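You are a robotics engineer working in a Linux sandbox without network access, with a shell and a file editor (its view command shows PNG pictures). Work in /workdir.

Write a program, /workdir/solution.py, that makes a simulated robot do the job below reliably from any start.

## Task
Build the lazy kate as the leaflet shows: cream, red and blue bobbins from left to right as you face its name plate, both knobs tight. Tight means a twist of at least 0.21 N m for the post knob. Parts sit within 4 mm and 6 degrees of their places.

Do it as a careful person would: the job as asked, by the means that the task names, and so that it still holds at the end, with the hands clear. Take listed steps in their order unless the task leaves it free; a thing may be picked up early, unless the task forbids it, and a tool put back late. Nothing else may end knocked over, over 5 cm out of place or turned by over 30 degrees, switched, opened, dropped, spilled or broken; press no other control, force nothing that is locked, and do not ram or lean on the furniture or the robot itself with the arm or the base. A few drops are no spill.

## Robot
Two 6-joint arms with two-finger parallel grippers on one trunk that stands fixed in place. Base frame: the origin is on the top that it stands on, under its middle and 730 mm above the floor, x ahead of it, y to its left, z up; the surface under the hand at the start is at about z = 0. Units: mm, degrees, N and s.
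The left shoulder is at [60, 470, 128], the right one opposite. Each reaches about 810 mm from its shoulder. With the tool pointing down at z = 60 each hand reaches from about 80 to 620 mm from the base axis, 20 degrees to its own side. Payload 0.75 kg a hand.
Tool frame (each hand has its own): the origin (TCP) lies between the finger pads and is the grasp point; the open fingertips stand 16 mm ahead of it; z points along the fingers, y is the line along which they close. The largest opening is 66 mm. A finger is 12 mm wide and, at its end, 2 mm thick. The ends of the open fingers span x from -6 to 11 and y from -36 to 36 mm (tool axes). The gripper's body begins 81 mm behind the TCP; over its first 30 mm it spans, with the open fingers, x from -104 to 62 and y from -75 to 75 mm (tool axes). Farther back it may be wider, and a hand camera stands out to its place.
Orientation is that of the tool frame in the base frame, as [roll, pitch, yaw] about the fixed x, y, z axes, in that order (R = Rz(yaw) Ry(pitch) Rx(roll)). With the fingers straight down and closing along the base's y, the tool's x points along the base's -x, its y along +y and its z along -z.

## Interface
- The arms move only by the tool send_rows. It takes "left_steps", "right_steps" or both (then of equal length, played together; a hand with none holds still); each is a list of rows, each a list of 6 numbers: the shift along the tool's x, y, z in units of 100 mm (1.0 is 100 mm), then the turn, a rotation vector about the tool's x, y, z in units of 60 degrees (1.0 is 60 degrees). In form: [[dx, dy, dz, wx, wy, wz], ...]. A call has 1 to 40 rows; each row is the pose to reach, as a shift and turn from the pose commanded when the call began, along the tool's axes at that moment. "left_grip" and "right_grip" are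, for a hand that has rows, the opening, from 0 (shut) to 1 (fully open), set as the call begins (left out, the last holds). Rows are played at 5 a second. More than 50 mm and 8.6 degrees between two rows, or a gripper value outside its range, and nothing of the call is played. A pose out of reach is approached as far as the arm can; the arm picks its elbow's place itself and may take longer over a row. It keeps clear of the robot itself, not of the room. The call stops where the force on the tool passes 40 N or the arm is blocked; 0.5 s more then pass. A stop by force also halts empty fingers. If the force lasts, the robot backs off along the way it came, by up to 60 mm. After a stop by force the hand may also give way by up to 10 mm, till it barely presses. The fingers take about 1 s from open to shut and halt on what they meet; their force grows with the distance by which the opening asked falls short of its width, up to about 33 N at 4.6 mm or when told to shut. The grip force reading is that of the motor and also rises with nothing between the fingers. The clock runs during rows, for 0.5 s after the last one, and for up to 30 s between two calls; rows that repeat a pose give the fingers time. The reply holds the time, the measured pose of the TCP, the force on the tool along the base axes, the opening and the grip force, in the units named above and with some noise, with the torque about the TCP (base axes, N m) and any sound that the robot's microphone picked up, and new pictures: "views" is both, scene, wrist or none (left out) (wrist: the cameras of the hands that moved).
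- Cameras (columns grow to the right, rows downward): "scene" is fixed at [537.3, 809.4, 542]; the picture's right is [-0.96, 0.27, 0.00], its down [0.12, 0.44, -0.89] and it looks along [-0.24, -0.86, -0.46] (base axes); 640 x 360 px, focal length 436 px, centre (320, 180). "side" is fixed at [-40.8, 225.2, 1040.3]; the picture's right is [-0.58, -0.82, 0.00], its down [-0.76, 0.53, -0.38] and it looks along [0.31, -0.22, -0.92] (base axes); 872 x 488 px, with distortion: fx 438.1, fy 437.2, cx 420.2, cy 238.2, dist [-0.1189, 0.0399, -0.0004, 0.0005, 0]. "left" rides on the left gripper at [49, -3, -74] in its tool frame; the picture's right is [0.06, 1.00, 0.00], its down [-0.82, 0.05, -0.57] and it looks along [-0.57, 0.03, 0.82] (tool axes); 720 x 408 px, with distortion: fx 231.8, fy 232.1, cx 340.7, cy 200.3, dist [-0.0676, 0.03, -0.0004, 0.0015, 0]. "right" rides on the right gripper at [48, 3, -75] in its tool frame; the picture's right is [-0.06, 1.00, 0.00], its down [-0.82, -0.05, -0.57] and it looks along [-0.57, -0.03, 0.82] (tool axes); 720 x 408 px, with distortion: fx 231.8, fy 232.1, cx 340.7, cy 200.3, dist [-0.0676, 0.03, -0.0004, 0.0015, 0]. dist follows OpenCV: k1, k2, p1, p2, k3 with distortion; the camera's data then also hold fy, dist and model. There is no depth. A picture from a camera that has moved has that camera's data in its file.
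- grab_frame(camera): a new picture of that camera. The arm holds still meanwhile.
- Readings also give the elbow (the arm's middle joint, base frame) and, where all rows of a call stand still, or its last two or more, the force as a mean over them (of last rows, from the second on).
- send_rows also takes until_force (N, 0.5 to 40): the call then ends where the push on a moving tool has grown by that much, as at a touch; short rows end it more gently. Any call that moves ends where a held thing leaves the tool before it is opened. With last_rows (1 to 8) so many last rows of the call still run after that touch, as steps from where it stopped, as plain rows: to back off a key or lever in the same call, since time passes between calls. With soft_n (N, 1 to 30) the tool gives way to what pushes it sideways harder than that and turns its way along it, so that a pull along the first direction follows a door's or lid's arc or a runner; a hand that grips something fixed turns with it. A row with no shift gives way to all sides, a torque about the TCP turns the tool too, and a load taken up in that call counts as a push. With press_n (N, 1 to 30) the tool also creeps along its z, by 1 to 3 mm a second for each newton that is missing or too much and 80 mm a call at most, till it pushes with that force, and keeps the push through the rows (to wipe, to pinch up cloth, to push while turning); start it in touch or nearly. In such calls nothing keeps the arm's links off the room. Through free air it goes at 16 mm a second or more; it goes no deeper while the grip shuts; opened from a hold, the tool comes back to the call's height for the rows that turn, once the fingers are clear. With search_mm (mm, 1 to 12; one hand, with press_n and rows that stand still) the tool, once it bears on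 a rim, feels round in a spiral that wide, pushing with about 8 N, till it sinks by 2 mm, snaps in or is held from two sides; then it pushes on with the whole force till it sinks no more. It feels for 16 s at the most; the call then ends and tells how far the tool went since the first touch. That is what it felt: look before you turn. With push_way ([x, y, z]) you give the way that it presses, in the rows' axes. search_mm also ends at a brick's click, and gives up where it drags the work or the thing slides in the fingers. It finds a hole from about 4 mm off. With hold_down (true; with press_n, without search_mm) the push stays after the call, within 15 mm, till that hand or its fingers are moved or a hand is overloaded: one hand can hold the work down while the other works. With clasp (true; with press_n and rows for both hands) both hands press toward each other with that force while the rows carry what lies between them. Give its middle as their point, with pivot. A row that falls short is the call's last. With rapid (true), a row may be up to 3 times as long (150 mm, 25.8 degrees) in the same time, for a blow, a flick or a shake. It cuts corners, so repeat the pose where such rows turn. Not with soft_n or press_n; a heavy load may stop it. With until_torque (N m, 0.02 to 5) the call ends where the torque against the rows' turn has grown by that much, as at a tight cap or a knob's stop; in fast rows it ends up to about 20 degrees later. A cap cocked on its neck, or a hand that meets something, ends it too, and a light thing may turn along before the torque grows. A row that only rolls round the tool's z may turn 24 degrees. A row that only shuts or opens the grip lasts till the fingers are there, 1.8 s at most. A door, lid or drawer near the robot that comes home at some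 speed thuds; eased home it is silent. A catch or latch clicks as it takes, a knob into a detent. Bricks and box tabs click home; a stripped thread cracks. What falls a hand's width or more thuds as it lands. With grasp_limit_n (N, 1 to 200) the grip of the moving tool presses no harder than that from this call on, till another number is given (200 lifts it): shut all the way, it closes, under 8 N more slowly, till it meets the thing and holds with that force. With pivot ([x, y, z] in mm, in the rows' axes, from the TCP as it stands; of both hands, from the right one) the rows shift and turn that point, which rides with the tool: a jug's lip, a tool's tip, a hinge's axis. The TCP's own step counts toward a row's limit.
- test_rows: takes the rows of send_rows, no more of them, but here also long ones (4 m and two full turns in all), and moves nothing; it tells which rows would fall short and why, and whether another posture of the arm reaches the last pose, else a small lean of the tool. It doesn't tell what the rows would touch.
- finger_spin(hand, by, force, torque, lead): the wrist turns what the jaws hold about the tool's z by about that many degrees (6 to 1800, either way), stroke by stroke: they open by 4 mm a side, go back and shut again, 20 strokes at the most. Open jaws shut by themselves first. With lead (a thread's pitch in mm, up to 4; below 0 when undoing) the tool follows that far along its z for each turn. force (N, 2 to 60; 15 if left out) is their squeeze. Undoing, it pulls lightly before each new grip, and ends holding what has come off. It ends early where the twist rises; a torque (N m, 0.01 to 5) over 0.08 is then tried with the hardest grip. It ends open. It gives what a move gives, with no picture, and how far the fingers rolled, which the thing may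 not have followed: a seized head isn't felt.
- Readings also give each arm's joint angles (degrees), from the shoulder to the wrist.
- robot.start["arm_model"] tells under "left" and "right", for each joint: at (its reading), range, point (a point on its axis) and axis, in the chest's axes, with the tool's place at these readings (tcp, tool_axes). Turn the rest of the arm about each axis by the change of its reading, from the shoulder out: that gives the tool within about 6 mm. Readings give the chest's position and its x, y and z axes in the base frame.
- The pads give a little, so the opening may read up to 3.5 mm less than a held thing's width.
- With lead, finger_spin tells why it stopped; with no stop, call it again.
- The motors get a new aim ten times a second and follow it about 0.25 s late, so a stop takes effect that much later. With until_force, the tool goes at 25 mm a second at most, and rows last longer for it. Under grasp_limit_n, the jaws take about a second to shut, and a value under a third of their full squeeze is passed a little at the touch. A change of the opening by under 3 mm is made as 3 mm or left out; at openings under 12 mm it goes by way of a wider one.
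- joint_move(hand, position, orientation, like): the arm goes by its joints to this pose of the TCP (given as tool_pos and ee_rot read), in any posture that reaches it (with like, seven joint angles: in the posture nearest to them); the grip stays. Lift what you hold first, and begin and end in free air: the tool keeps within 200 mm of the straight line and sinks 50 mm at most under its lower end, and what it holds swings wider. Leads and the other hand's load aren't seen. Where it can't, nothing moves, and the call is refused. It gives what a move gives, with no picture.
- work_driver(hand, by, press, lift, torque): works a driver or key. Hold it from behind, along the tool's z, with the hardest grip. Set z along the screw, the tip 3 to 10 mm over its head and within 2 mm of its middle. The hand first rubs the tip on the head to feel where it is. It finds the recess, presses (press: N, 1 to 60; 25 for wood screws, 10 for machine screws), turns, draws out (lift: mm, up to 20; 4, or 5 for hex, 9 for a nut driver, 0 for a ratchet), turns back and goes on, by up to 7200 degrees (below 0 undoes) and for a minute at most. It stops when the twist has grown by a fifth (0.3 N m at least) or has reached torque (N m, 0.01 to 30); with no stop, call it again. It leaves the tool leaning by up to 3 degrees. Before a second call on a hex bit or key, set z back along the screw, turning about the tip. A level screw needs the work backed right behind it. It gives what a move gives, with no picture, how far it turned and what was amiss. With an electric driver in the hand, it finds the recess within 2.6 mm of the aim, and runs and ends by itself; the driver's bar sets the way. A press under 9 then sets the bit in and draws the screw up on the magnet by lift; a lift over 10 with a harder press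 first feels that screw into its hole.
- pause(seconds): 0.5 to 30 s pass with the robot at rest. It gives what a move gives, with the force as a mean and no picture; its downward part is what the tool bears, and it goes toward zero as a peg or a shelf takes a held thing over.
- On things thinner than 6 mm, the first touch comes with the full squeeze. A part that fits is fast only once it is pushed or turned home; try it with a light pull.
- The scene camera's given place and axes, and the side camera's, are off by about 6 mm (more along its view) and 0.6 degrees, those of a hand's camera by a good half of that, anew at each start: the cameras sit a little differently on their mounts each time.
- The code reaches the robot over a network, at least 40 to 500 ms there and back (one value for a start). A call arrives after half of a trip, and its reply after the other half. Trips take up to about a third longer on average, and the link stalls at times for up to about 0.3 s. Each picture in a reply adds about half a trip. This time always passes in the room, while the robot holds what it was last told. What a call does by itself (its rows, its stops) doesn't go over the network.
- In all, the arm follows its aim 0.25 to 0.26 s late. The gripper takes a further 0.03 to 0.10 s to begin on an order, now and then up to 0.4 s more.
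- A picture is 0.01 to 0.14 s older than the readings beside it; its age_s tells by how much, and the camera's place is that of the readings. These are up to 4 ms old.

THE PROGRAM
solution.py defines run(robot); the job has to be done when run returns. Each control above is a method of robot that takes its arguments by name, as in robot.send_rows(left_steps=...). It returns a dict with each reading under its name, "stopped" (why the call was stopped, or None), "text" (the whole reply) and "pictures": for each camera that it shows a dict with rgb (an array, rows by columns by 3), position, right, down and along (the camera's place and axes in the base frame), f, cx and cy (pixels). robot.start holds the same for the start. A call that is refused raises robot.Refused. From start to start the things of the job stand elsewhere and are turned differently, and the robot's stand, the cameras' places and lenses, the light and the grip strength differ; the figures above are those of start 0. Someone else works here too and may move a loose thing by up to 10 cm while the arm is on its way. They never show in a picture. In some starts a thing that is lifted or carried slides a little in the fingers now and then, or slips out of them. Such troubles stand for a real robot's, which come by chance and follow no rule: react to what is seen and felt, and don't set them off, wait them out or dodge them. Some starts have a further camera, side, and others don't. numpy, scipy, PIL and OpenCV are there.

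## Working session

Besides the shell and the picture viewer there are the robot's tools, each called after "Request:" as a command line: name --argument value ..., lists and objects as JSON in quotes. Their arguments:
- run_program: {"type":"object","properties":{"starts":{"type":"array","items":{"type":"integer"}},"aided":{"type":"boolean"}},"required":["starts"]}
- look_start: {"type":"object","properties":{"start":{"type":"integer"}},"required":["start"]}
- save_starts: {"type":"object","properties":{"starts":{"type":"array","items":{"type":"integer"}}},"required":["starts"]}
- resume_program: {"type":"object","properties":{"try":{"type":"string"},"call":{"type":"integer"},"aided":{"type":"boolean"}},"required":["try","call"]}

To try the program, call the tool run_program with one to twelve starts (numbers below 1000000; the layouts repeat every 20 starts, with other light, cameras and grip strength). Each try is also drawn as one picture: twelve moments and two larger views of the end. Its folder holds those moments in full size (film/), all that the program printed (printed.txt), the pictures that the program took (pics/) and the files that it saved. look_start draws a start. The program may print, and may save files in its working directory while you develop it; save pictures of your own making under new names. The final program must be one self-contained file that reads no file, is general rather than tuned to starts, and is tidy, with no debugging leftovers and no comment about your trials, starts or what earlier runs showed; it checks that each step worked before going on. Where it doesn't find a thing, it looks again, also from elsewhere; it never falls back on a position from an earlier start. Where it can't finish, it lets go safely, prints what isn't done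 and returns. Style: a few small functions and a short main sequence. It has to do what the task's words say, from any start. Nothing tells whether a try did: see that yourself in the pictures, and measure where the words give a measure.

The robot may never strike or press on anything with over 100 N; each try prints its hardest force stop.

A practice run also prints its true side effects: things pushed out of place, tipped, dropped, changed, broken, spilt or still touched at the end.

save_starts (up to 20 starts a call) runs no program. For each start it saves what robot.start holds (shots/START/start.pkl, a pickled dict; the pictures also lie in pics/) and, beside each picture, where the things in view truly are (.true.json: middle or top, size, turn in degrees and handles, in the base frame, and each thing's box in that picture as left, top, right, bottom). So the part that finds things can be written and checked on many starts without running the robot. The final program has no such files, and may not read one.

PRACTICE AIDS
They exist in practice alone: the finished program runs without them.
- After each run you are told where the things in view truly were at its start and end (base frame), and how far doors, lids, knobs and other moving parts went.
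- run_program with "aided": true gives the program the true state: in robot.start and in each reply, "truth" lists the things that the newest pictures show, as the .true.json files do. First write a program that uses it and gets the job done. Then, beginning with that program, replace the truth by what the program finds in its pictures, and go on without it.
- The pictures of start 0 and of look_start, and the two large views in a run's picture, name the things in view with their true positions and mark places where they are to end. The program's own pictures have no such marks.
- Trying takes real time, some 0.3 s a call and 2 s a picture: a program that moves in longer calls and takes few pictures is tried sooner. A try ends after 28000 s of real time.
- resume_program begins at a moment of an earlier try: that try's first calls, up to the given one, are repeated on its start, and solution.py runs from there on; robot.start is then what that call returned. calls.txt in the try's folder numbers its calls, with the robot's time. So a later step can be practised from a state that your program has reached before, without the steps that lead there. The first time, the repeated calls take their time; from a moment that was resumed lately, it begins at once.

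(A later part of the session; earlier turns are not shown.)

```bash
cd /workdir/dev; cat src/40_vision.py src/45_finding.py
```

```text
# ---------------------------------------------------------------- seeing

# Middle and spread of log(R/G), log(B/G) and log(G), measured from the board's green.
COLOURS = {
    'green': ((0, 0, -0.05), (0.06, 0.07, 0.35)), 'table': ((0.25, -0.16, 0.7), (0.05, 0.05, 0.25)),
    'wood': ((0.36, -0.31, 0.35), (0.08, 0.11, 0.5)), 'brown': ((0.47, -0.17, -0.25), (0.08, 0.08, 0.35)),
    'black': ((0.19, 0.03, -0.4), (0.05, 0.08, 0.5)), 'steel': ((0.21, -0.08, 0.05), (0.1, 0.12, 0.55)),
    'cream': ((0.23, -0.09, 0.27), (0.04, 0.05, 0.22)), 'red': ((1.05, -0.3, -0.85), (0.25, 0.25, 0.5)),
    'blue': ((-0.2, 0.4, -0.5), (0.2, 0.17, 0.45)), 'brass': ((0.33, -0.55, 0.2), (0.13, 0.3, 0.6)),
    'shining brown': ((0.36, -0.04, 0.25), (0.04, 0.045, 0.25))}
LINEAR = ((np.arange(256) / 255) ** 2.2).astype(np.float32)


def tones(rgb):
    logs = np.log(cv2.GaussianBlur(rgb.astype(np.float32), (0, 0), 0.7) + 4)
    return np.dstack([logs[..., 0] - logs[..., 1], logs[..., 2] - logs[..., 1], logs[..., 1]])


def board_green(pictures):
    """The tone of the board in one camera: the greenest large cluster of middling brightness."""
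    t = np.vstack([tones(picture['rgb'])[:150:3, ::3].reshape(-1, 3) for picture in pictures])
    t = t[(t[:, 0] < 0.1) & (t[:, 1] < 0.1) & (t[:, 2] > 3.8) & (t[:, 2] < 5.2)]
    if len(t) < 200:
        raise Trouble('the kit board is not in sight')
    return np.median(t[t[:, 0] < np.percentile(t[:, 0], 10) + 0.06], axis=0)


def likeness(tone, colour):
    shades = [np.float32(COLOURS[name]) for name in (colour, 'shining ' + colour) if name in COLOURS]
    return np.max([np.exp(-0.25 * (((tone - middle) / spread) ** 2).sum(-1)) for middle, spread in shades], axis=0)


def sample(image, pixels):
    flat = np.float32(pixels).reshape(-1, 2)
    padded = np.resize(flat, (len(flat) // 256 + 1, 256, 2))
    values = cv2.remap(image, padded, None, cv2.INTER_LINEAR, borderMode=cv2.BORDER_REPLICATE)
    return values.reshape((-1,) + image.shape[2:])[:len(flat)].reshape(pixels.shape[:-1] + image.shape[2:])


class View:
    """A picture of a hand camera with the pose that the camera truly had."""

    SLACK_SPREAD = np.array([0.4] * 3 + [0.06] * 3)

    def __init__(self, arm, q, picture, in_sight, lenience=0.0):
        """in_sight: the robot's own solids; lenience: how far an edge counts where its colour is wrong."""
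        self.arm, self.q, self.opening, self.in_sight, self.lenience = arm, q, arm.opening, in_sight, lenience
        self.rgb = picture['rgb']
        axes = Rotation.from_matrix(np.c_[picture['right'], picture['down'], picture['along']]).as_matrix()
        self.mount = inv(forward(arm.root, q)) @ pose(picture['position'], axes)
        self.focal = np.array([picture['f'], picture.get('fy', picture['f'])])
        self.centre = np.array([picture['cx'], picture['cy']]) - 0.5
        self.dist = np.array(picture.get('dist', np.zeros(5)), float)
        self.light = cv2.GaussianBlur(LINEAR[self.rgb], (0, 0), 0.6)
        self.tone = tones(self.rgb) - arm.green
        self.slack = np.zeros(6)
        self.update()

    def update(self):
        self.tool = nudge(self.arm.tool(self.q), self.slack)
        self.T = self.tool @ self.mount @ pose(self.arm.error[11:14], turn(self.arm.error[14:]))
        self.eye, self.into, self.heading = self.T[:3, 3], inv(self.T), heading_of(self.T[:3, 2])
        self.fingers = [(solid, self.tool @ pose(Y * side * self.opening / 2)) for side in (-1, 1) for solid in FINGERS[side]]

    def project(self, points):
        local = apply(self.into, points)
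        x, y = np.moveaxis(np.clip(local[..., :2] / np.maximum(local[..., 2:], 1e-3), -3, 3), -1, 0)
        k1, k2, p1, p2, k3 = self.dist
        r2 = x * x + y * y
        grow = 1 + r2 * (k1 + r2 * (k2 + r2 * k3))
        bent = x * grow + 2 * p1 * x * y + p2 * (r2 + 2 * x * x), y * grow + p1 * (r2 + 2 * y * y) + 2 * p2 * x * y
        return np.stack(bent, -1) * self.focal + self.centre

    def frames(self, points, border=4):
        pixels = self.project(points)
        inside = (pixels > border).all(-1) & (pixels < np.array(self.rgb.shape[1::-1]) - border).all(-1)
        return inside & (apply(self.into, points)[..., 2] > 10)

    def sees(self, points, things, own_fingers=False):
        """Which points are in the picture and hidden by nothing known."""
        seen = self.frames(points)
        for placed, slack in ((self.fingers, 0.4 if own_fingers else -1.2), (self.in_sight, -2), (solids_of(things), 0.4)):
            seen[seen] = ~hidden(self.eye, points[seen], placed, slack)
        return seen

    def outline(self, thing, things, own_fingers=False):
        """Indices of the thing's edge rows that show as outlines or holes, a few pixels apart."""
        edges = thing.edges
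        toward = apply(inv(thing.T), self.eye) - edges[:, :3]
        toward /= norm(toward, axis=1)[:, None]
        first, second = (toward * edges[:, 6:9]).sum(1), (toward * edges[:, 9:12]).sum(1)
        mouth = (edges[:, 6:9] == edges[:, 9:12]).all(1)
        rows = np.flatnonzero(((first * second < 0) | (mouth & (first > 0.4))) & (thing.colours != ''))
        cells = (self.project(apply(thing.T, edges[rows, :3])) / 3).round() @ [1, 4096]
        rows = rows[np.unique(cells, return_index=True)[1]]
        return rows[self.sees(apply(thing.T, edges[rows, :3]), things, own_fingers)]

    def match(self, thing, rows, reach):
        """Search across these edges.  Gives points, pixels per mm across, offsets and trust."""
        points = apply(thing.T, thing.edges[rows, :3])
        pixels = self.project(points)
        slopes = np.stack([self.project(points + 0.1 * axis) - pixels for axis in (X, Y, Z)], -1) / 0.1
        along = np.einsum('nij,nj->ni', slopes, thing.edges[rows, 3:6] @ thing.T[:3, :3].T)
        along /= norm(along, axis=1)[:, None] + 1e-9
        across = along[:, ::-1] * [1, -1]
        inward = np.einsum('ni,nij,nj->n', across, slopes, thing.edges[rows, 12:] @ thing.T[:3, :3].T)
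        across *= np.where(inward > 0, -1, 1)[:, None]
        steps = np.arange(-reach - 2.5, reach + 2.6, 0.5)
        lines = pixels[:, None] + steps[:, None] * across[:, None]
        light = sum(sample(self.light, lines + k * along[:, None]) for k in (-1, 0, 1)) / 3
        tone, own = sample(self.tone, lines), np.zeros(lines.shape[:2])
        for colour in set(thing.colours[rows]):
            own[thing.colours[rows] == colour] = likeness(tone[thing.colours[rows] == colour], colour)
        step = norm(light[:, 4:] - light[:, :-4], axis=2)[:, 2:-2]
        left, top, right = step[:, :-2], step[:, 1:-1], step[:, 2:]
        contrast = top / (norm(light[:, 7:-3] + light[:, 3:-7], axis=2) + 0.02)
        inside, outside = np.maximum(own[:, 1:-9], self.lenience), own[:, 9:-1]
        trust = ((top >= left) & (top > right)) * np.minimum(contrast / 0.15, 1) ** 2 * inside * (1 - 0.7 * outside)
        best = (trust * np.exp(-0.5 * (steps[5:-5] / reach) ** 2)).argmax(1)
        pick = np.arange(len(rows)), best
        peak = 0.25 * (left - right)[pick] / np.minimum((left - 2 * top + right)[pick], -1e-9)
        return points, np.einsum('ni,nij->nj', across, slopes), steps[5:-5][best] + np.clip(peak, -0.5, 0.5), trust[pick]


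def twist(points, slopes, about):
    """Pixels across each edge per mm and degree of a nudge about a point."""
    return np.c_[slopes, np.cross(points - about, slopes) * RAD]


def error_slopes(view, points, slopes, on_hand):
    """Pixels across each edge per unit of the arm's calibration."""
    arm, axes = view.arm, view.T[:3, :3]
    camera = twist(points, slopes, view.eye)
    joints = [twist(points, slopes, link[:3, 3])[:, 3:] @ (link[:3, :3] @ axis) for link, axis in zip(arm.links(view.q), JOINT_AXES)]
    body = np.c_[np.transpose(joints), twist(points, slopes, arm.root[:3, 3])[:, :5]] * (not on_hand)
    return -np.c_[body, camera[:, :3] @ axes, camera[:, 3:] @ axes]


def adjust(views, things, spreads, reaches, guides=(), arms=()):
    """Fit poses to the edges in the views.

    spreads maps each thing to be fitted to how far it may be off (a nudge, or a matrix of six nudges);
    guides are fixed things that steady the views; arms are calibrated along; all things may hide edges.
    """
    starts = {thing: thing.T for thing in spreads}
    items = list(spreads) + list(arms) + list(views)
    spread = [np.array(s, float) for s in spreads.values()] + [Arm.ERROR_SPREAD] * len(arms) + [View.SLACK_SPREAD] * len(views)
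    ends = np.cumsum([len(s) for s in spread])
    slot = {item: slice(end - len(s), end) for item, s, end in zip(items, spread, ends)}
    stiffness = block_diag(*(np.diag(s ** -2) if s.ndim == 1 else inv(s @ s.T) for s in spread))
    for reach in reaches:
        blocks = []
        for view in views:
            tips = [Thing('finger', [solid], T=T) for solid, T in view.fingers[::2]] if view.arm in arms else []
            for thing in list(spreads) + list(guides) + tips:
                rows = view.outline(thing, things, thing in tips)
                if thing in tips:
                    rows = rows[thing.edges[rows, 2] > -12]
                if not len(rows):
                    continue
                points, slopes, offsets, trust = view.match(thing, rows, reach)
                A = np.zeros((len(rows), ends[-1]))
                if thing in spreads:
                    A[:, slot[thing]] = twist(points, slopes, thing.T[:3, 3])
                if thing not in tips:
                    A[:, slot[view]] = -twist(points, slopes, view.tool[:3, 3])
                if view.arm in arms:
                    A[:, slot[view.arm]] = error_slopes(view, points, slopes, thing in tips)
                blocks.append((A, offsets, trust))
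        if not blocks:
            return
        A, offsets, trust = (np.concatenate(column) for column in zip(*blocks))
        now = np.concatenate([gap(thing.T, starts[thing]) for thing in spreads] + [a.error for a in arms] + [v.slack for v in views])
        change = np.zeros(len(now))
        for width in (0.7, 0.5, 0.35, 0.3):
            weights = trust / (1 + ((offsets - A @ change) / (width * reach)) ** 2) ** 2 * (3 / reach) ** 2
            change = np.linalg.solve((A.T * weights) @ A + stiffness, A.T @ (weights * offsets) - stiffness @ now)
        for thing in spreads:
            thing.T = nudge(thing.T, change[slot[thing]])
        for arm in arms:
            arm.error = arm.error + change[slot[arm]]
        for view in views:
            view.slack = view.slack + change[slot[view]]
            view.update()


def support(views, thing, things):
    """The share of the thing's outline that the views confirm, and how much outline they show."""
    found = [view.match(thing, rows, 2)[2:] for view in views if len(rows := view.outline(thing, things))]
    if not found:
        return 0.0, 0
    offsets, trust = (np.concatenate(column) for column in zip(*found))
    return float(np.mean(np.exp(-offsets ** 2 / 1.5) * np.minimum(trust / 0.3, 1))), len(offsets)


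# The table as a grid, seen from above.
CELL = 4.0
GRID = np.stack(np.meshgrid(np.arange(20, 600, CELL), np.arange(-620, 621, CELL), indexing='ij'), -1)


def colour_map(views, height, things, colour, against=()):
    """For each cell at this height, how much the views that see it show one colour and not the others."""
    points = np.c_[GRID.reshape(-1, 2), np.full(GRID[..., 0].size, height)]
    total, count = np.zeros(len(points)), np.zeros(len(points))
    for view in views:
        near = np.flatnonzero(norm(points[:, :2] - view.eye[:2], axis=1) < 1.6 * (view.eye[2] - height) + 60)
        near = near[view.sees(points[near], things)]
        tone = sample(view.tone, view.project(points[near]))
        total[near] += likeness(tone, colour) - sum(likeness(tone, other) for other in against)
        count[near] += 1
    return (total / (count + 0.7)).reshape(GRID.shape[:2])


def best_rectangle(score, half_size, headings):
    """The pose of the rectangle that covers the most score, with the least of it round about."""
    reach = int(norm(np.add(half_size, 24)) / CELL) + 1
    offsets = np.stack(np.mgrid[-reach:reach + 1, -reach:reach + 1], -1) * CELL
    found = []
    for heading in headings:
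        beyond = (np.abs(offsets @ turn(Z * heading)[:2, :2]) - half_size).max(-1)
        inside, around = beyond <= 0, (beyond > 6) & (beyond < 24)
        kernel = inside / inside.sum() - around / around.sum()
        sums = cv2.filter2D(np.float32(score), -1, np.float32(kernel), borderType=cv2.BORDER_REPLICATE)
        found.append((sums.max(), heading, tuple(GRID.reshape(-1, 2)[sums.argmax()])))
    _, heading, (x, y) = max(found)
    return pose((x, y, 0), turn(Z * heading))


def on_table(shift, heading):
    """The spread of a thing that stands flat."""
    return [shift, shift, 1e-3, 1e-3, 1e-3, heading]


def pivoted(T, point, axes, spread):
    """The spread of a thing at T that shifts along these axes and turns about them through a point."""
    nudges = block_diag(axes, axes) * spread
    nudges[:3, 3:] = np.cross(nudges[3:, 3:].T * RAD, T[:3, 3] - point).T
    return nudges


def calibrate(views, arms, board, base):
    """Find the board and the base, and with them the errors of both arms and their cameras."""
    board.T = best_rectangle(colour_map(views, BOARD_TOP, [], 'green', ['table']), (165, 440), range(-30, 31, 2))
    base.T = board.T @ BASE_ON_BOARD
    both = [board, base]
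    adjust(views, both, {board: on_table(20, 3)}, (45, 35, 25, 18, 12, 8), arms=arms)
    base.T = best_rectangle(colour_map(views, BASE_TOP, [], 'wood', ['green', 'table']), (55, 155), range(-45, 46, 3))
    adjust(views, both, {board: on_table(20, 3), base: on_table(20, 5)}, (12, 8, 6, 4, 3, 2, 2), arms=arms)
    return min(support(views, thing, both)[0] for thing in both)


# ---------------------------------------------------------------- finding the parts

SURE, CLEAR = 0.45, 0.65    # the support at which a part counts as seen, and as seen beyond doubt


def nearest_views(views, place, things, count=5):
    clear = [view for view in views if view.sees(place[None], things)[0]]
    return sorted(clear, key=lambda view: norm(view.eye - place))[:count]


def try_pose(views, part, T, others, spread=(10, 10, 3, 10, 10, 15), reaches=(14, 9, 6, 4, 3, 2)):
    """Fit the part from a guess.  Gives how well the views bear it out, and the fitted pose."""
    part.T = T
    adjust(views, others + [part], {part: spread}, reaches)
    share, count = support(views, part, others + [part])
    return share * min(count / 30, 1), part.T


def laid(part, R, place, board, base):
    """The pose of a part that lies turned by R on whatever is at that place."""
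    under = [top for thing, top in ((base, BASE_TOP), (board, BOARD_TOP))
             if thing.solids[0].distance(apply(inv(thing.T), (*place[:2], top))) < 1]
    return pose((*place[:2], max(under, default=0) - (part.corners @ R[2]).min()), R)


def level(part):
    """The way of lying flat that is nearest to the part's pose."""
    longest = np.ptp(part.corners, axis=0).argmax()
    ways = [turn(Z * heading) @ R for R in part.rests for heading in range(0, 360, 6)]
    return max(ways, key=lambda R: abs(R[:, longest] @ part.T[:3, longest]))


def try_lying(views, part, R, place, others, reaches):
    """Fit a part that lies loose; a fit that floats or sinks into something counts for less."""
    share, T = try_pose(views, part, laid(part, R, place, *others[:2]), others, (10, 10, 2, 6, 6, 15), reaches)
    air = Obstacles(solids_of(others)).clearance(part.placed(), 25)
    return share / (1 + (air / 7) ** 2) * (1 + 0.05 * np.abs(T[2, :3]).max() ** 8), T


def best_pose(views, part, R, place, others):
    """The best fit near a place, among the ways in which the part may lie there."""
    near = nearest_views(views, place, others)
    share, T = try_lying(near, part, R, place, others, (14, 9, 6, 4, 3, 2))
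    fits = [(share, T)]
    if share > 0.08:
        R = turn(Z * gap(T, pose(R=R))[5]) @ R
        fits += [try_lying(near, part, R @ turn(lean), T[:3, 3], others, (7, 5, 3, 2)) for lean in [0 * X, *part.leans]]
    share, T = max(fits, key=lambda fit: fit[0])
    if 0.25 < share < CLEAR:
        depth = pointing(heading_of(T[:3, 3] - near[0].eye), 90)[:, 2]
        fits += [try_lying(near, part, R @ turn(lean), T[:3, 3] + depth * by, others, (7, 5, 3, 2))
                 for lean in [0 * X, *part.leans][:6] for by in (-14, 14)]
    return max(fits, key=lambda fit: fit[0])


def candidates(views, part, others):
    """Fits of the part to its stands or else to the patches of its colour, the best first."""
    for at in STANDS.get(part.name, ()):
        T = others[0].T @ pose(at)
        if all(norm(thing.T[:3, 3] - T[:3, 3]) > 15 for thing in others):
            fit = try_pose(nearest_views(views, T[:3, 3], others), part, T, others, (2, 2, 0.5, 1, 1, 2), (6, 4, 3, 2))
            if fit[0] > SURE:
                return [fit]
    fits = []
    for R in part.rests:
        corners = part.corners @ R.T
        half_size, height = np.maximum(np.abs(corners[:, :2]).max(0), CELL), -corners[:, 2].min()
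        headings = [0] if np.ptp(half_size) < 1 else range(0, 180, 4 if half_size.max() > 60 else 15)
        for floor, count in ((BOARD_TOP - 2, 10), (BASE_TOP, 2)):
            score = colour_map(views, floor + height + min(height, 5), others, part.colour)
            for _ in range(count):
                T = best_rectangle(score, half_size, headings)
                score[(np.abs((GRID - T[:2, 3]) @ T[:2, :2]) < half_size + 6).all(-1)] = np.median(score)
                fits.append(best_pose(views, part, T[:3, :3] @ R, T[:3, 3] + Z * (floor + height), others))
                if fits[-1][0] > CLEAR:
                    return fits[-1:]
    return sorted(fits, key=lambda fit: -fit[0])
```

```bash
cd /workdir/dev; cat src/50_bench.py src/60_plan.py; cat build.py logwrap.py
```

```text
# ---------------------------------------------------------------- the bench

# Tool poses of the left hand (place, heading, tilt); the right hand's are their mirror images.
PARKED = (230, 400, 290), 0, 0
SURVEY = [((220, 440, 255), 60, -25), ((230, 130, 270), 50, -25), ((240, 110, 250), 90, -20), ((320, 200, 245), -10, 30),
          ((380, 170, 250), -20, -5), ((220, 130, 245), -90, -10), ((430, 390, 245), -100, -25), ((230, 450, 250), -90, 15)]


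def posture(arm, place, heading, tilt):
    return arm.joints(pose(np.multiply(place, (1, arm.outward, 1)), pointing(heading * arm.outward, tilt)))


def strain(q):
    """How awkward a posture is: 0 well inside the joints' ranges."""
    room = np.minimum(q - JOINT_LOW, JOINT_HIGH - q)
    return np.sum(np.maximum(1 - room / [30, 20, 25, 60, 18, 60], 0) ** 2) * 3 + abs(q[3]) / 150 + abs(q[5]) / 400


def ways_out(arm, q):
    """Postures above and behind one."""
    T = arm.tool(q)
    lifted = [arm.joints(shifted(T @ pose(-Z * back), Z * up)) for up in (30, 75, 135, 210) for back in (0, 50)]
    return lifted + [p - [0, lean, 0, 0, 0, 0] for p in (q, lifted[3]) for lean in (12, 25)]


def shortest_path(nodes, free):
    """The nodes after the first on the shortest free way to the second, or None."""
    queue, reached = [(0, 0, [0])], set()
    while queue:
        _, length, path = heapq.heappop(queue)
        last = nodes[path[-1]]
        if path[-1] in reached or (length and not free(nodes[path[-2]], last)):
            continue
        if path[-1] == 1:
            return [nodes[k] for k in path[1:]]
        reached.add(path[-1])
        for k, node in enumerate(nodes):
            further = length + norm(node - last) + 5
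            heapq.heappush(queue, (further + norm(nodes[1] - node), further, path + [k]))


class Bench:
    """What is known of the table, and how the arms look and travel over it."""

    def __init__(self, robot):
        self.robot = robot
        self.arms = [Arm(robot, side) for side in ('left', 'right')]
        self.board, self.base, self.easel, self.room = make_board(), make_base(), make_easel(), make_room()
        self.parts, self.views = [], []

    def other(self, arm):
        return self.arms[1 - self.arms.index(arm)]

    def things(self, *without):
        return [self.board, self.base, self.easel, self.room] + [part for part in self.parts if part not in without]

    def seat(self, part, y):
        """Where the part is to end, that far to the left of the base's middle."""
        return self.base.T @ pose((0, y, part.seat))

    def mates(self, part, y):
        """The fitted rods or posts that the part goes onto."""
        return [each for each in self.parts if each.fitted and each.name == part.onto
                and norm((each.T - self.seat(part, y))[:2, 3]) < part.corners[:, 1].max()]

    def robot_solids(self, arm):
        """The parts of the robot that stand in the way of this arm's hand."""
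        return self.other(arm).solids() + [(solid, each.true_root()) for each in self.arms for solid in ARM_FOOT]

    def obstacles(self, arm, *without):
        return solids_of(self.things(arm.load, *without)) + self.robot_solids(arm)

    def look(self, arm, lenience=0.25):
        picture = self.robot.grab_frame(camera=arm.side)['pictures'][arm.side]
        return View(arm, arm.q, picture, self.robot_solids(arm) + arm.solids()[-2:], lenience)

    def route(self, arm, goal, opening):
        """Postures to pass through on a free way to the goal, as far from everything as can be had."""
        obstacles = Obstacles(self.obstacles(arm))

        def room(q):
            load = arm.load.placed(arm.tool(q) @ arm.grip) if arm.load else []
            return obstacles.clearance(arm.solids(q, opening) + load, 20) if arm.allows(q, -7) else -99

        def roomy(q):
            return room(q) > min(margin, *(r - 1 + 0.15 * norm(arm.tool(q)[:3, 3] - p) for r, p in ends))

        def free(a, b):
            steps = int(max(np.abs(b - a).max() / 4, norm(gap(arm.tool(a), arm.tool(b))[:3]) / min(margin + 2, 12))) + 2
            postures = np.linspace(a, b, steps)
            return all(map(roomy, np.vstack([postures[2::5], postures])))

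        ends = [(room(q), arm.tool(q)[:3, 3]) for q in (arm.q, goal)]
        stops = [*ways_out(arm, arm.q), *ways_out(arm, goal), posture(arm, *PARKED), posture(arm, (300, 200, 380), -30, 20)]
        for margin in (19, 10, 4):
            if path := shortest_path([arm.q, goal, *filter(roomy, stops)], free):
                return path
        raise Trouble('no free way for the %s arm' % arm.side)

    def travel(self, arm, goal, opening=None):
        widest = arm.opening if opening is None else max(opening, arm.opening)
        for stop in self.route(arm, goal, widest):
            if np.abs(stop - arm.q).max() > 2:
                arm.swing(stop, opening)
        if opening is not None and abs(arm.opening - opening) > 3:
            arm.set_opening(opening)

    def park(self, arm):
        self.travel(arm, posture(arm, *PARKED), MAX_OPENING)

    def park_both(self):
        for arm in sorted(self.arms, key=lambda arm: arm.opening, reverse=True):
            self.park(arm)

    def viewpoints(self, arm, place, subject=(), keep_clear=(), unlike=(), slopes=(25, 45, 70), nearest=150):
        """Postures from which the arm's camera sees a place, the best first.

        Nearness counts, and a line of sight across the headings in `unlike`.
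        """
        ranked = []
        for reach, slope, heading in itertools.product(nearest + np.array([0, 40, 90, 160, 250]), slopes, range(0, 360, 15)):
            ray, R = pointing(heading, 90 - slope)[:, 2], pointing(heading, 76 - slope)
            q = arm.joints(pose(place - ray * reach - R @ CAMERA, R))
            if arm.allows(q, 3):
                across = sum(min(abs(np.sin((heading - other) * RAD)), 0.8) for other in unlike)
                ranked.append((reach / 100 + strain(q) - 4 * across, q, place - ray * reach))
        obstacles = Obstacles(self.obstacles(arm) + list(keep_clear))
        points = place + 7 * np.array([X, -X, Y, -Y, Z])
        screens = self.obstacles(arm, *subject)
        for _, q, eye in sorted(ranked, key=lambda entry: entry[0]):
            if not hidden(eye, points, screens).any() and obstacles.clearance(arm.solids(q, MAX_OPENING), 20) > 18:
                yield q

    def look_at(self, arm, place, lenience=0.0, **how):
        """Bring the camera to see a place; None where it cannot."""
        for q in itertools.islice(self.viewpoints(arm, place, **how), 3):
            try:
                self.travel(arm, q, MAX_OPENING)
            except Trouble:
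                continue
            return self.look(arm, lenience)

    def survey(self, aside):
        """Picture the whole table with both hands; `aside` (0, 1 or 2) varies from where."""
        self.views = []
        for arm in self.arms:
            arm.swing(posture(arm, *PARKED), MAX_OPENING)
        for arm in self.arms:
            shots = []
            for place, heading, tilt in SURVEY:
                arm.swing(posture(arm, place + aside * np.array([12, -25, 0]), heading - aside * 12, tilt))
                shots.append((arm.q, self.robot.grab_frame(camera=arm.side)['pictures'][arm.side]))
            arm.swing(posture(arm, *PARKED))
            arm.green = board_green([picture for _, picture in shots])
            self.views += [View(arm, q, picture, self.robot_solids(arm) + arm.solids(q)[-2:]) for q, picture in shots]

    def calibrate(self):
        for aside in range(3):
            self.survey(aside)
            if calibrate(self.views, self.arms, self.board, self.base) > SURE:
                self.easel.T = self.board.T
                return
        raise Trouble('the kit board and the base are not where the cameras can make them out')

    def look_round(self, place, subject=(), count=2, **how):
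        """Views of a place from different sides."""
        views = []
        self.park_both()
        for arm in sorted(self.arms, key=lambda arm: norm(arm.root[:3, 3] - place)):
            while len(views) < count and (view := self.look_at(arm, place, subject=subject, unlike=[v.heading for v in views], **how)):
                views.append(view)
            self.park(arm)
        return views

    def closer_look(self, part):
        """Check a doubtful find from nearby, and tell how well it holds up."""
        part.views = self.look_round(part.T[:3, 3], [part], slopes=(50, 70))
        share, part.T = best_pose(part.views, part, level(part), part.T[:3, 3], self.things(part))
        say('closer', part.name, share, part.T[:3, 3], part.T[2, 2])
        return share

    def find(self, part, views):
        """Search the views for a part, and add it to the known things."""
        last, fits = part.T, candidates(views, part, self.things())
        self.parts.append(part)
        for share, part.T in fits[:3]:
            part.views = views
            if share > 0.55 or (share > 0.2 and self.closer_look(part) > SURE):
                part.straighten()
                say('found', part.name, share, part.T[:3, 3], part.T[2, 2])
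                return True
        self.parts.remove(part)
        part.T = last
        return False

    def search(self, part):
        """Look for a part all over the table, from other places than at first."""
        for aside in (1, 2):
            self.park_both()
            self.survey(aside)
            if self.find(part, self.views):
                return
        raise Lost('a %s is nowhere to be seen' % part.name)

    def find_again(self, part):
        """Look for a part that is no longer where it was: first round about there, then everywhere."""
        self.parts = [each for each in self.parts if each is not part]
        if not self.find(part, self.look_round(np.r_[part.T[:2, 3], 50], count=3, slopes=(55, 75), nearest=240)):
            self.search(part)


# ---------------------------------------------------------------- choosing grasps

HOVER = 25.0    # how far above its mouth a part is first measured
LIFT = 45.0

# The pose of the part while the fingers shut or open, and how wide they stand round it.
Stance = namedtuple('Stance', 'cost T opening')
Plan = namedtuple('Plan', 'cost part arm grasp take leave')


def backed(T, share=1.0):
    """Where the open hand stands before it comes to a tool pose, and after it."""
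    return shifted(T @ pose(-Z * 30 * share), Z * 35 * share)


class Site:
    """A place where one arm is to take or leave a part."""

    def __init__(self, bench, arm, part, options, top):
        """options are (cost, pose of the part); top is the height to which the part is lifted there."""
        self.arm, self.part, self.options, self.top = arm, part, options, top
        placed = bench.obstacles(arm, part)
        middle = min(T[2, 3] for _, T in options)
        low = [apply(T, solid.corners)[:, 2].max() < middle for solid, T in placed]
        self.floors = Obstacles([pair for pair, is_low in zip(placed, low) if is_low])
        self.walls = Obstacles([pair for pair, is_low in zip(placed, low) if not is_low])

    def reachable(self, G):
        """The options that the arm reaches with this grasp, the easiest first."""
        found = []
        for cost, T in self.options:
            if (T @ G)[2, 2] < -0.2 and self.arm.allows(q := self.arm.joints(T @ G), 2):
                found.append((cost + strain(q), T))
        return sorted(found, key=lambda entry: entry[0])

    def room(self, tool, rise, opening):
        """The hand's least clearance on its ways in and out; fingertips may all but touch the floor."""
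        least = 12.0
        for T in (tool, backed(tool, 0.4), backed(tool), shifted(tool, Z * rise / 2), shifted(tool, Z * rise)):
            q = self.arm.joints(T)
            solids = self.arm.solids(q, opening)
            if least < 2.5 or not self.arm.allows(q) or self.floors.clearance(solids[0:4:2], 1) < -0.8:
                return 0.0
            least = self.floors.clearance([solids[1], *solids[3:]], self.walls.clearance(solids, least))
        return least

    def best(self, G, reachable, bound):
        """The cheapest stance under the bound, or None."""
        best = None
        for cost, T in reachable:
            for extra, opening in ((0, min(self.part.width + 18, MAX_OPENING)), (1, self.part.width + 8)):
                if cost + extra < bound and (room := self.room(T @ G, self.top - T[2, 3], opening)) >= 2.5:
                    total = cost + extra + ((12 - room) / 5) ** 2
                    if total < bound:
                        best, bound = Stance(total, T, opening), total
        return best


def best_plan(bench, part, goals, top, grasps):
    """The best way for either arm to bring the part to one of the goals, given as (cost, pose)."""
    tries, best = [], None
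    for arm in bench.arms:
        sites = Site(bench, arm, part, part.as_gripped(), part.T[2, 3] + LIFT), Site(bench, arm, part, goals, top)
        for G, cost in grasps:
            if all(lists := [site.reachable(G) for site in sites]):
                tries.append((cost + lists[0][0][0] + lists[1][0][0], cost, arm, G, sites, lists))
    for _, cost, arm, G, sites, lists in sorted(tries, key=lambda entry: entry[0]):
        bound = (best.cost if best else 99) - cost
        take = sites[0].best(G, lists[0], bound - lists[1][0][0])
        leave = take and sites[1].best(G, lists[1], bound - take.cost)
        if leave:
            best = Plan(cost + take.cost + leave.cost, part, arm, G, take, leave)
    return best


def seat_goals(part, seat):
    return [(drop / 25, shifted(T, Z * drop)) for T in part.alike(seat) for drop in part.drops]


def fitting_plan(bench, part, seat):
    return best_plan(bench, part, seat_goals(part, seat), part.entry + HOVER, part.grasps)


def leaving_stance(bench, arm, goals, top):
    """The best of the goals for the part in the hand as it is gripped now, or None."""
    site, G = Site(bench, arm, arm.load, goals, top), inv(arm.grip)
    return site.best(G, site.reachable(G), 99)


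def free_spots(bench, part, R):
    """Poses for the part on bare parts of the board, the roomiest and most central first."""
    floors = bench.board.solids[:2] + bench.room.solids[:1]
    obstacles, spots = Obstacles([pair for pair in solids_of(bench.things(part)) if pair[0] not in floors]), []
    headings = (0,) if R is UPRIGHT else range(0, 360, 45)
    for x, y, heading in itertools.product((-130, -60, 0, 55, 132), range(-360, 361, 60), headings):
        T = bench.board.T @ pose((x, y, BOARD_TOP - (part.corners @ R[2]).min()), turn(Z * heading) @ R)
        if (room := obstacles.clearance(part.placed(T), 35)) > 10:
            spots.append((abs(T[1, 3]) / 20 + norm(T[:2, 3] - part.T[:2, 3]) / 15 - room, T))
    return [T for _, T in sorted(spots, key=lambda spot: spot[0])]


def moving_plan(bench, part, spot):
    return best_plan(bench, part, [(0, T) for T in part.alike(spot)], spot[2, 3] + LIFT, part.grasps + part.spare_grasps)


def staging_plan(bench, part, seat):
    """A way to set the part down where and how it can be gripped better."""
    now, plans = part.T, []
    for R in (*part.rests, ON_SIDE):
        for spot in free_spots(bench, part, R)[:16]:
            if plan := moving_plan(bench, part, spot):
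                part.T = spot
                onward = fitting_plan(bench, part, seat)
                if R is not part.rests[0] and not onward:
                    onward = moving_plan(bench, part, laid(part, part.rests[0], spot[:3, 3], bench.board, bench.base))
                part.T = now
                if onward or (R is ON_SIDE and now[2, 2] < -0.7):
                    plans.append((plan.cost + (onward.cost if onward else 10) + norm((spot - now)[:3, 3]) / 60, plan))
        if plans:
            return min(plans, key=lambda entry: entry[0])[1]


import sys
from devlib import source
upto = int(sys.argv[2]) if len(sys.argv) > 2 else 99
open('/workdir/solution.py', 'w').write(source(upto) + open('/workdir/dev/logwrap.py').read() + open('/workdir/dev/' + sys.argv[1]).read())


# ---------------------------------------------------------------- DEV
import pickle, time, traceback
np.set_printoptions(precision=2, suppress=True, linewidth=200)
class Log:
    def __init__(s, robot):
        s._r = robot; s.start = robot.start; s.Refused = robot.Refused; s.log = [('start', {}, s._strip(robot.start))]; s.trace = []
    def _strip(s, r):
        r = dict(r)
        if r.get('pictures'):
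            r['pictures'] = {c: {k: v for k, v in p.items() if k != 'rgb'} for c, p in r['pictures'].items()}
        return r
    def now(s): return next(r['time'] for _, _, r in s.log[::-1] if 'time' in r)
    def __getattr__(s, n):
        f = getattr(s._r, n)
        def g(**kw):
            r = f(**kw); s.log.append((n, kw, s._strip(r))); return r
        return g
    def note(s, **kw): s.log[-1][2].setdefault('note', {}).update(kw)
    def save(s):
        pickle.dump(s.log, open('log.pkl', 'wb')); open('trace.txt', 'w').write('\n'.join(s.trace) + '\n')
def run(robot):
    robot = Log(robot)
    try: main(robot)
    except Exception: robot.trace.append(traceback.format_exc()[-1500:]); print(traceback.format_exc()[-200:])
    finally: robot.save()
```

```bash
cd /workdir/dev; cat k.py; ls; ls ../runs | tail -20; cat ../runs/013*/trace.txt | head -60; cat tr.sh; cat resume.py; cat util.py
```

```text
def regrip(arm, place, angle, offset, height):
    arm.set_opening(45)
    arm.roll(angle, 20)
    arm.settle(pose(place + Z * height, pointing(heading_of(arm.tool()[:3, 1]) - 90, 0)) @ pose(-X * offset), 1.0, 3)
    arm.set_opening(0)
def main(robot):
    b = restore(robot); arm = b.arms[0]
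    post = max((p for p in b.parts if p.name == 'post'), key=lambda p: p.T[1, 3]); place = np.r_[apply(post.T, Z * 77)[:2], 175.5]
    regrip(arm, place, -150, 0, 11)
    r = arm.roll(150, 12, until_torque=0.1); say('stroke', arm.q[5], twist_of(arm, r))
    for offset, height in ((3.5, 9), (0, 9), (3.5, 13), (2, 9), (5, 9)):
        regrip(arm, place, -30, offset, height); out = []; p0 = arm.tool()[:3, 3]
        say('variant', offset, height, (inv(arm.tool()) @ np.r_[place, 1])[:3], arm.opening)
        try:
            for k in range(18):
                t = twist_of(arm, arm.roll(arm.aim[5] + 4, 5)); out.append('%.0f/%.1f' % (t * 100, arm.opening))
                if t > 0.5 or arm.opening < 23.5: break
        except Trouble: pass
        say(' '.join(out), 'drift', arm.tool()[:3, 3] - p0)
        regrip(arm, place, 0, 3.5, 9); out = []
        for k in range(8):
            out.append('%.0f' % (100 * twist_of(arm, arm.roll(arm.aim[5] - 5, 5))))
        say('undo', ' '.join(out))
    arm.set_opening(45)
    print('\n'.join(robot.trace))
a1.py
a2.py
a3.py
a4.py
ba.py
ba2.py
base0.py
build.py
col.py
common.py
devlib.py
e1.py
e2.py
e3.py
k.py
logwrap.py
m1.py
p1.py
reg.py
resume.py
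rp.py
src
t1.py
t10.py
t11.py
t12.py
t13.py
t14.py
t15.py
t16.py
t17.py
t18.py
t2.py
t3.py
t4.py
t5.py
t6.py
t7.py
t8.py
t9.py
tr.sh
tw.py
util.py
vis0.py
x1.py
010_start22
011_start40
011_start41
011_start46
011_start47
011_start49
011_start53
012_start44
012_start48
012_start50
012_start52
012_start54
012_start57
012_start60
012_start61
012_start66
012_start67
012_start69
012_start73
013_start48
0 t918 restored
4 t931 stroke 59.67 -0.11
10 t940 variant 3.50 9 [ 3.9 -0.4  8.2] 27.00
24 t959 15/27.0 21/27.0 23/26.6 17/26.6 7/26.2 -6/25.5 7/25.1 20/25.1 26/25.1 32/25.1 42/25.1 43/25.1 49/25.1 51/25.1 drift [-1.5  0.4  0.5]
38 t979 undo -33 -20 -15 7 0 -10 -25 -33
43 t987 variant 0 9 [-0.6 -0.7  8.8] 25.10
58 t1007 29/25.1 41/25.1 41/25.5 43/25.8 43/25.8 16/25.8 21/25.5 14/24.7 24/24.3 25/23.9 28/24.3 27/24.3 23/23.9 17/23.6 -15/21.3 drift [3.8 9.4 1. ]
72 t1028 undo -25 -23 -19 1 -4 -18 -27 -32
77 t1034 variant 3.50 13 [ 3.3 -0.4 12.6] 25.10
79 t1037 28/25.1 55/25.1 drift [ 0.7 -0.3  0. ]
93 t1058 undo -30 -19 -16 -10 5 -9 -26 -33
99 t1066 variant 2 9 [ 0.5 -0.2  8.3] 25.10
114 t1087 36/25.1 48/25.1 47/25.5 42/25.8 45/26.2 37/26.2 7/25.8 4/25.1 14/24.7 25/24.3 30/24.3 35/24.3 24/23.9 17/23.6 -16/21.7 drift [4.5 9.5 1.1]
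128 t1107 undo -25 -24 -18 6 -4 -15 -30 -33
133 t1114 variant 5 9 [ 3.7 -0.3  7.6] 25.10
136 t1118 26/25.1 50/25.1 59/25.1 drift [0.5 0.5 0.2]
149 t1137 undo -30 -23 -18 4 -1 -16 -33 -33
#!/bin/bash
# short trace: tr.sh RUN [from-call [to-call]]
awk -v a=${2:-0} -v b=${3:-99999} '($1+0>=a && $1+0<=b)' /workdir/runs/$1/trace.txt | sed 's/  */ /g; s/\[ /[/g; s/ \]/]/g; s/ t[0-9]* / /' | cut -c1-150
# python3 resume.py RUN STATECALL tail.py  -> solution.py; prints the call to resume from
import sys, base64, zlib
from rp import *
run, call = sys.argv[1], int(sys.argv[2]); R = Replay(run); st = R.state(call)
start = {k: v for k, v in R.L[0][2].items() if k in ('arm_model', 'chest position')}
last = max(i for i in range(call + 1) if 'left_ee_rot' in R.L[i][2]); start.update({k: v for k, v in R.L[last][2].items() if k not in ('pictures', 'note')})
blob = base64.b64encode(zlib.compress(pickle.dumps((start, st)))).decode()
m = open('m1.py').read(); m = m[:m.index('def main')]
open('/workdir/solution.py', 'w').write(source() + open('logwrap.py').read() + m + '''
def restore(robot):
    import base64, zlib
    start, st = pickle.loads(zlib.decompress(base64.b64decode(%r)))
    robot.start = dict(start, **{k: v for k, v in robot.start.items() if k != 'pictures'}); robot.log[0] = ('start', {}, robot.start)
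    b = Bench(robot); b.board.T = b.easel.T = st['board']; b.base.T = st['base']
    for n, T, f in st['parts']:
        p = Bobbin(n.split()[0]) if 'bobbin' in n else dict(rod=Rod, whorl=Whorl, post=Post, rail=Rail, knob=Knob)[n](); p.T, p.fitted = T, f; b.parts.append(p)
    for a, d in zip(b.arms, st['arms']):
        a.error, a.green, a.sag, a.way, a.aim, a.grip = d['error'], d['green'], d['sag'], d['way'], d['aim'], d['grip']
        a.load = b.parts[d['load']] if d['load'] is not None else None
    ROBOT.extend([robot, b]); say('restored'); return b
def of(b, name): return sorted([p for p in b.parts if p.name == name], key=lambda p: -p.T[1, 3])
''' % blob + open(sys.argv[3]).read())
print('resume at', call)
import pickle, glob, json, os, re, cv2, numpy as np
def load(run):
    d = run if run.startswith('/') else '/workdir/runs/' + run
    L = pickle.load(open(d + '/log.pkl', 'rb'))
    js = {}
    for f in sorted(glob.glob(d + '/pics/*.json')):
        if 'true' in f: continue
        j = json.load(open(f)); cam = f.split('_')[-1][:-5]
        js.setdefault((cam, tuple(j['position']), j.get('age_s')), []).append(f[:-5] + '.png')
    for n, kw, r in L:
        for c, p in (r.get('pictures') or {}).items():
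            k = (c, tuple(np.round(p['position'], 1)), p.get('age_s'))
            if js.get(k): p['file'] = js[k].pop(0)
    return L
def rgb(p): return cv2.imread(p['file'])[:, :, ::-1].copy()
def sheet(ims, cols, path='/tmp/a.png', scale=1):
    ims = [cv2.resize(i, None, fx=scale, fy=scale, interpolation=cv2.INTER_AREA if scale < 1 else cv2.INTER_CUBIC) if scale != 1 else i for i in ims]
    h, w = max(i.shape[0] for i in ims), max(i.shape[1] for i in ims)
    ims = [np.pad(i, ((0, h - i.shape[0]), (0, w - i.shape[1]), (0, 0))) for i in ims]
    while len(ims) % cols: ims.append(ims[0] * 0)
    cv2.imwrite(path, np.vstack([np.hstack(ims[i:i + cols]) for i in range(0, len(ims), cols)])[:, :, ::-1])
def sub(f, a, b):
    f = glob.glob('/workdir/dev/src/' + f + '*')[0] if f[0].isdigit() else f
    s = open(f).read(); assert s.count(a) == 1, (f, a, s.count(a)); open(f, 'w').write(s.replace(a, b))
```

```bash
cd /workdir/dev; cat t17.py; cat p1.py; cat rp.py; ls ../runs/012_start66; cat ../runs/012_start66/printed.txt | head
```

```text
from p1 import *
for s in map(int, sys.argv[1:]):
    b = world(s); r = [p for p in b.parts if p.name == 'rail'][0]; t = time.time()
    pl, direct = choose(b, 'rail', 0)
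    print(s, r.T[:3, 3], direct, pl.arm and (show(pl), pl.leave.T[:3, 3].round(), pl.grasp[:3, 3].round()), '%.0fs' % (time.time() - t))
from devlib import *
import time
exec(source(99))
def say(*a): pass
START = pickle.load(open('/workdir/shots/0/start.pkl', 'rb'))
def world(s):
    st = pickle.load(open(f'/workdir/shots/{s % 20}/start.pkl', 'rb'))
    b = Bench(Fake(st)); T = truth(s)
    for a in b.arms: a.q = posture(a, *PARKED)
    b.board.T = b.easel.T = pose((335, [t for t in T if 'kit board' in t['name']][0]['centre'][1], 0)); b.base.T = b.board.T @ BASE_ON_BOARD
    for t in T:
        n = t['name'].split(); c = np.array(t['centre'], float)
        if n[-1] in ('base', 'board'): continue
        p = Bobbin(n[0]) if n[-1] == 'bobbin' else dict(rod=Rod, whorl=Whorl, post=Post, rail=Rail, knob=Knob)[n[-1]]()
        R = np.eye(3); tilt = t['tilt']
        if n[-1] == 'rail':
            R = turn(Z * (t['yaw'] + 90))
            if tilt > 30: R = turn(Y * tilt) @ R
            elif tilt > 5: R = turn(Y * tilt * np.sign(c[0] - 430)) @ R
        elif n[-1] == 'post': c[2] = 90.5
        elif tilt >= 90: R = turn(Z * t['yaw']) @ turn(Y * tilt)
        elif tilt:
            out = -X if c[0] < 180 else Y * np.sign(c[1]); R = turn(np.cross(Z, out) * tilt)
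        p.T = pose(c, R); b.parts.append(p)
    return b
def steps(b):
    def of(n): return sorted([p for p in b.parts if p.name == n], key=lambda p: -p.T[1, 3])
    L = list(zip(of('rod'), ROD_HOLES)) + list(zip(of('whorl'), ROD_HOLES)) + [(of(c + ' bobbin')[0], y) for c, y in zip(('cream', 'red', 'blue'), ROD_HOLES)]
    L += list(zip(of('post'), POST_HOLES)) + [(of('rail')[0], 0)] + list(zip(of('knob'), POST_HOLES))
    return [(p, b.base.T @ pose((0, y, p.seat))) for p, y in L]
def show(pl, seat=None):
    def d(T): z = T[:3, 2]; return 'h%.0f t%.0f' % (np.degrees(np.arctan2(-T[0, 1], T[1, 1])), np.degrees(np.arccos(-z[2])))
    return '%s c%.1f (%s o%.0f c%.1f)->(%s o%.0f c%.1f z%.0f)' % (pl.arm.side[0], pl.cost, d(pl.take.T @ pl.grasp), pl.take.opening, pl.take.cost, d(pl.leave.T @ pl.grasp), pl.leave.opening, pl.leave.cost, pl.leave.T[2, 3] - (seat[2, 3] if seat is not None else 0))
if __name__ == '__main__':
  lim = float(sys.argv[1])
  for s in map(int, sys.argv[2:]):
    b = world(s); t0 = time.time()
    for p, seat in steps(b):
        for k in range(3):
            t = time.time(); pl = fitting_plan(b, p, seat)
            if pl:
                if pl.cost > lim or k: print(s, p.name, p.T[:3, 3].round(), show(pl, seat), '%.1fs' % (time.time() - t))
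                break
            pl = staging_plan(b, p, seat)
            print(s, p.name, p.T[:3, 3].round(), 'STAGE', pl and (show(pl), pl.leave.T[:3, 3].round(), pl.leave.T[2, 2].round(1)), '%.1fs' % (time.time() - t))
            if not pl: break
            p.T = pl.leave.T
        p.T = seat
    print(s, 'total %.0fs' % (time.time() - t0))
from devlib import *
exec(source(99))
def say(*a): print(*[round(x, 2) if isinstance(x, float) else x for x in a])
def make_part(n):
    return Bobbin(n.split()[0]) if 'bobbin' in n else dict(rod=Rod, whorl=Whorl, post=Post, rail=Rail, knob=Knob)[n]()
class Replay:
    def __init__(s, run):
        s.L = load(run); s.run = run
    def state(s, call, after=False):
        idx = range(call, len(s.L)) if after else range(call, -1, -1)
        return next(s.L[i][2]['note']['state'] for i in idx if 'state' in s.L[i][2].get('note', {}))
    def reading(s, call): return next(s.L[i][2] for i in range(call, -1, -1) if 'left_ee_rot' in s.L[i][2])
    def bench(s, call, after=False):
        b = Bench(Fake(s.L[0][2])); st = s.state(call, after)
        b.board.T = b.easel.T = st['board']; b.base.T = st['base']
        for n, T, f in st['parts']:
            p = make_part(n); p.T, p.fitted = T, f; b.parts.append(p)
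        for a, d in zip(b.arms, st['arms']):
            a.error, a.green, a.sag, a.way, a.aim, a.grip = d['error'], d['green'], d['sag'], d['way'], d['aim'], d['grip']
            a.load = b.parts[d['load']] if d['load'] is not None else None
            a.read(s.reading(call))
        return b
    def view(s, b, call):
        side, p = list(s.L[call][2]['pictures'].items())[0]
        for a in b.arms: a.read(s.reading(call))
        a = b.arms[side == 'right']
        return View(a, a.q, dict(p, rgb=rgb(p)), b.robot_solids(a) + a.solids()[-2:], 0.25 * (call > s.pics()[15]))
    def pics(s, lo=0, hi=9999): return [i for i, e in enumerate(s.L) if e[0] == 'grab_frame' and lo <= i <= hi]
    def survey(s, b): return [s.view(b, i) for i in s.pics()[:16]]
def shot(R, call, name=None, after=True, scale=2, size=(460, 400), plain=False):
    try: b = R.bench(call, after)
    except StopIteration: b = R.bench(call)
    v = R.view(b, call); loads = [a.load for a in b.arms if a.load]
    im = cv2.resize(v.rgb, None, fx=scale, fy=scale, interpolation=cv2.INTER_CUBIC) if plain else draw(v, [b.base] + b.parts, scale, b.things())
    at = loads[0].T[:3, 3] if loads else v.tool[:3, 3] + v.tool[:3, 2] * 40
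    if name is not None: at = np.array(name, float)
    im = crop(v, im, at, *size, scale).copy(); cv2.putText(im, '%s %d' % (R.run[:11], call), (4, 16), 0, 0.5, (255, 255, 0), 1)
    return im
if __name__ == '__main__':
    R = Replay(sys.argv[1]); plain = 'p' in sys.argv[2:]; full = 'f' in sys.argv[2:]; calls = []
    for a in sys.argv[2:]:
        if '-' in a: calls += R.pics(*map(int, a.split('-')))
        elif a.isdigit(): calls.append(int(a))
    sheet([shot(R, c, plain=plain, **(dict(scale=1, size=(720, 408)) if full else {})) for c in calls], min(2 if full else 3, len(calls)))
def why(b, arm, part, T, G, opening):
    """Names the closest obstacle for each key pose."""
    out = []
    named = [(t.name + str(i), pair) for t in b.things(part) for i, pair in enumerate(t.placed())] + [('robot', p) for p in b.robot_solids(arm)]
    tool = T @ G
    for P in (tool, backed(tool), shifted(tool, Z * 45)):
        q = arm.joints(P); S = arm.solids(q, opening)
        d = sorted((Obstacles([pair]).clearance([s], 15), n, k) for n, pair in named for k, s in enumerate(S))[:3]
        out.append(('' if arm.allows(q) else 'LIMIT %s ' % q.round()) + ' '.join('%s/%d:%.1f' % (n, k, c) for c, n, k in d if c < 15))
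    return ' | '.join(out)
calls.txt
film
film.png
log.pkl
pics
printed.txt
solution.py
trace.txt
, only_ready=True)
    ~~~^^^^^^^^^^^^^^^^^^^^^^^^^^^^^^^^^^^
  File "solution.py", line 1544, in fit
    raise Lost('the %s could not be fitted' % name)
<run_path>.Lost: the rail could not be fitted
```

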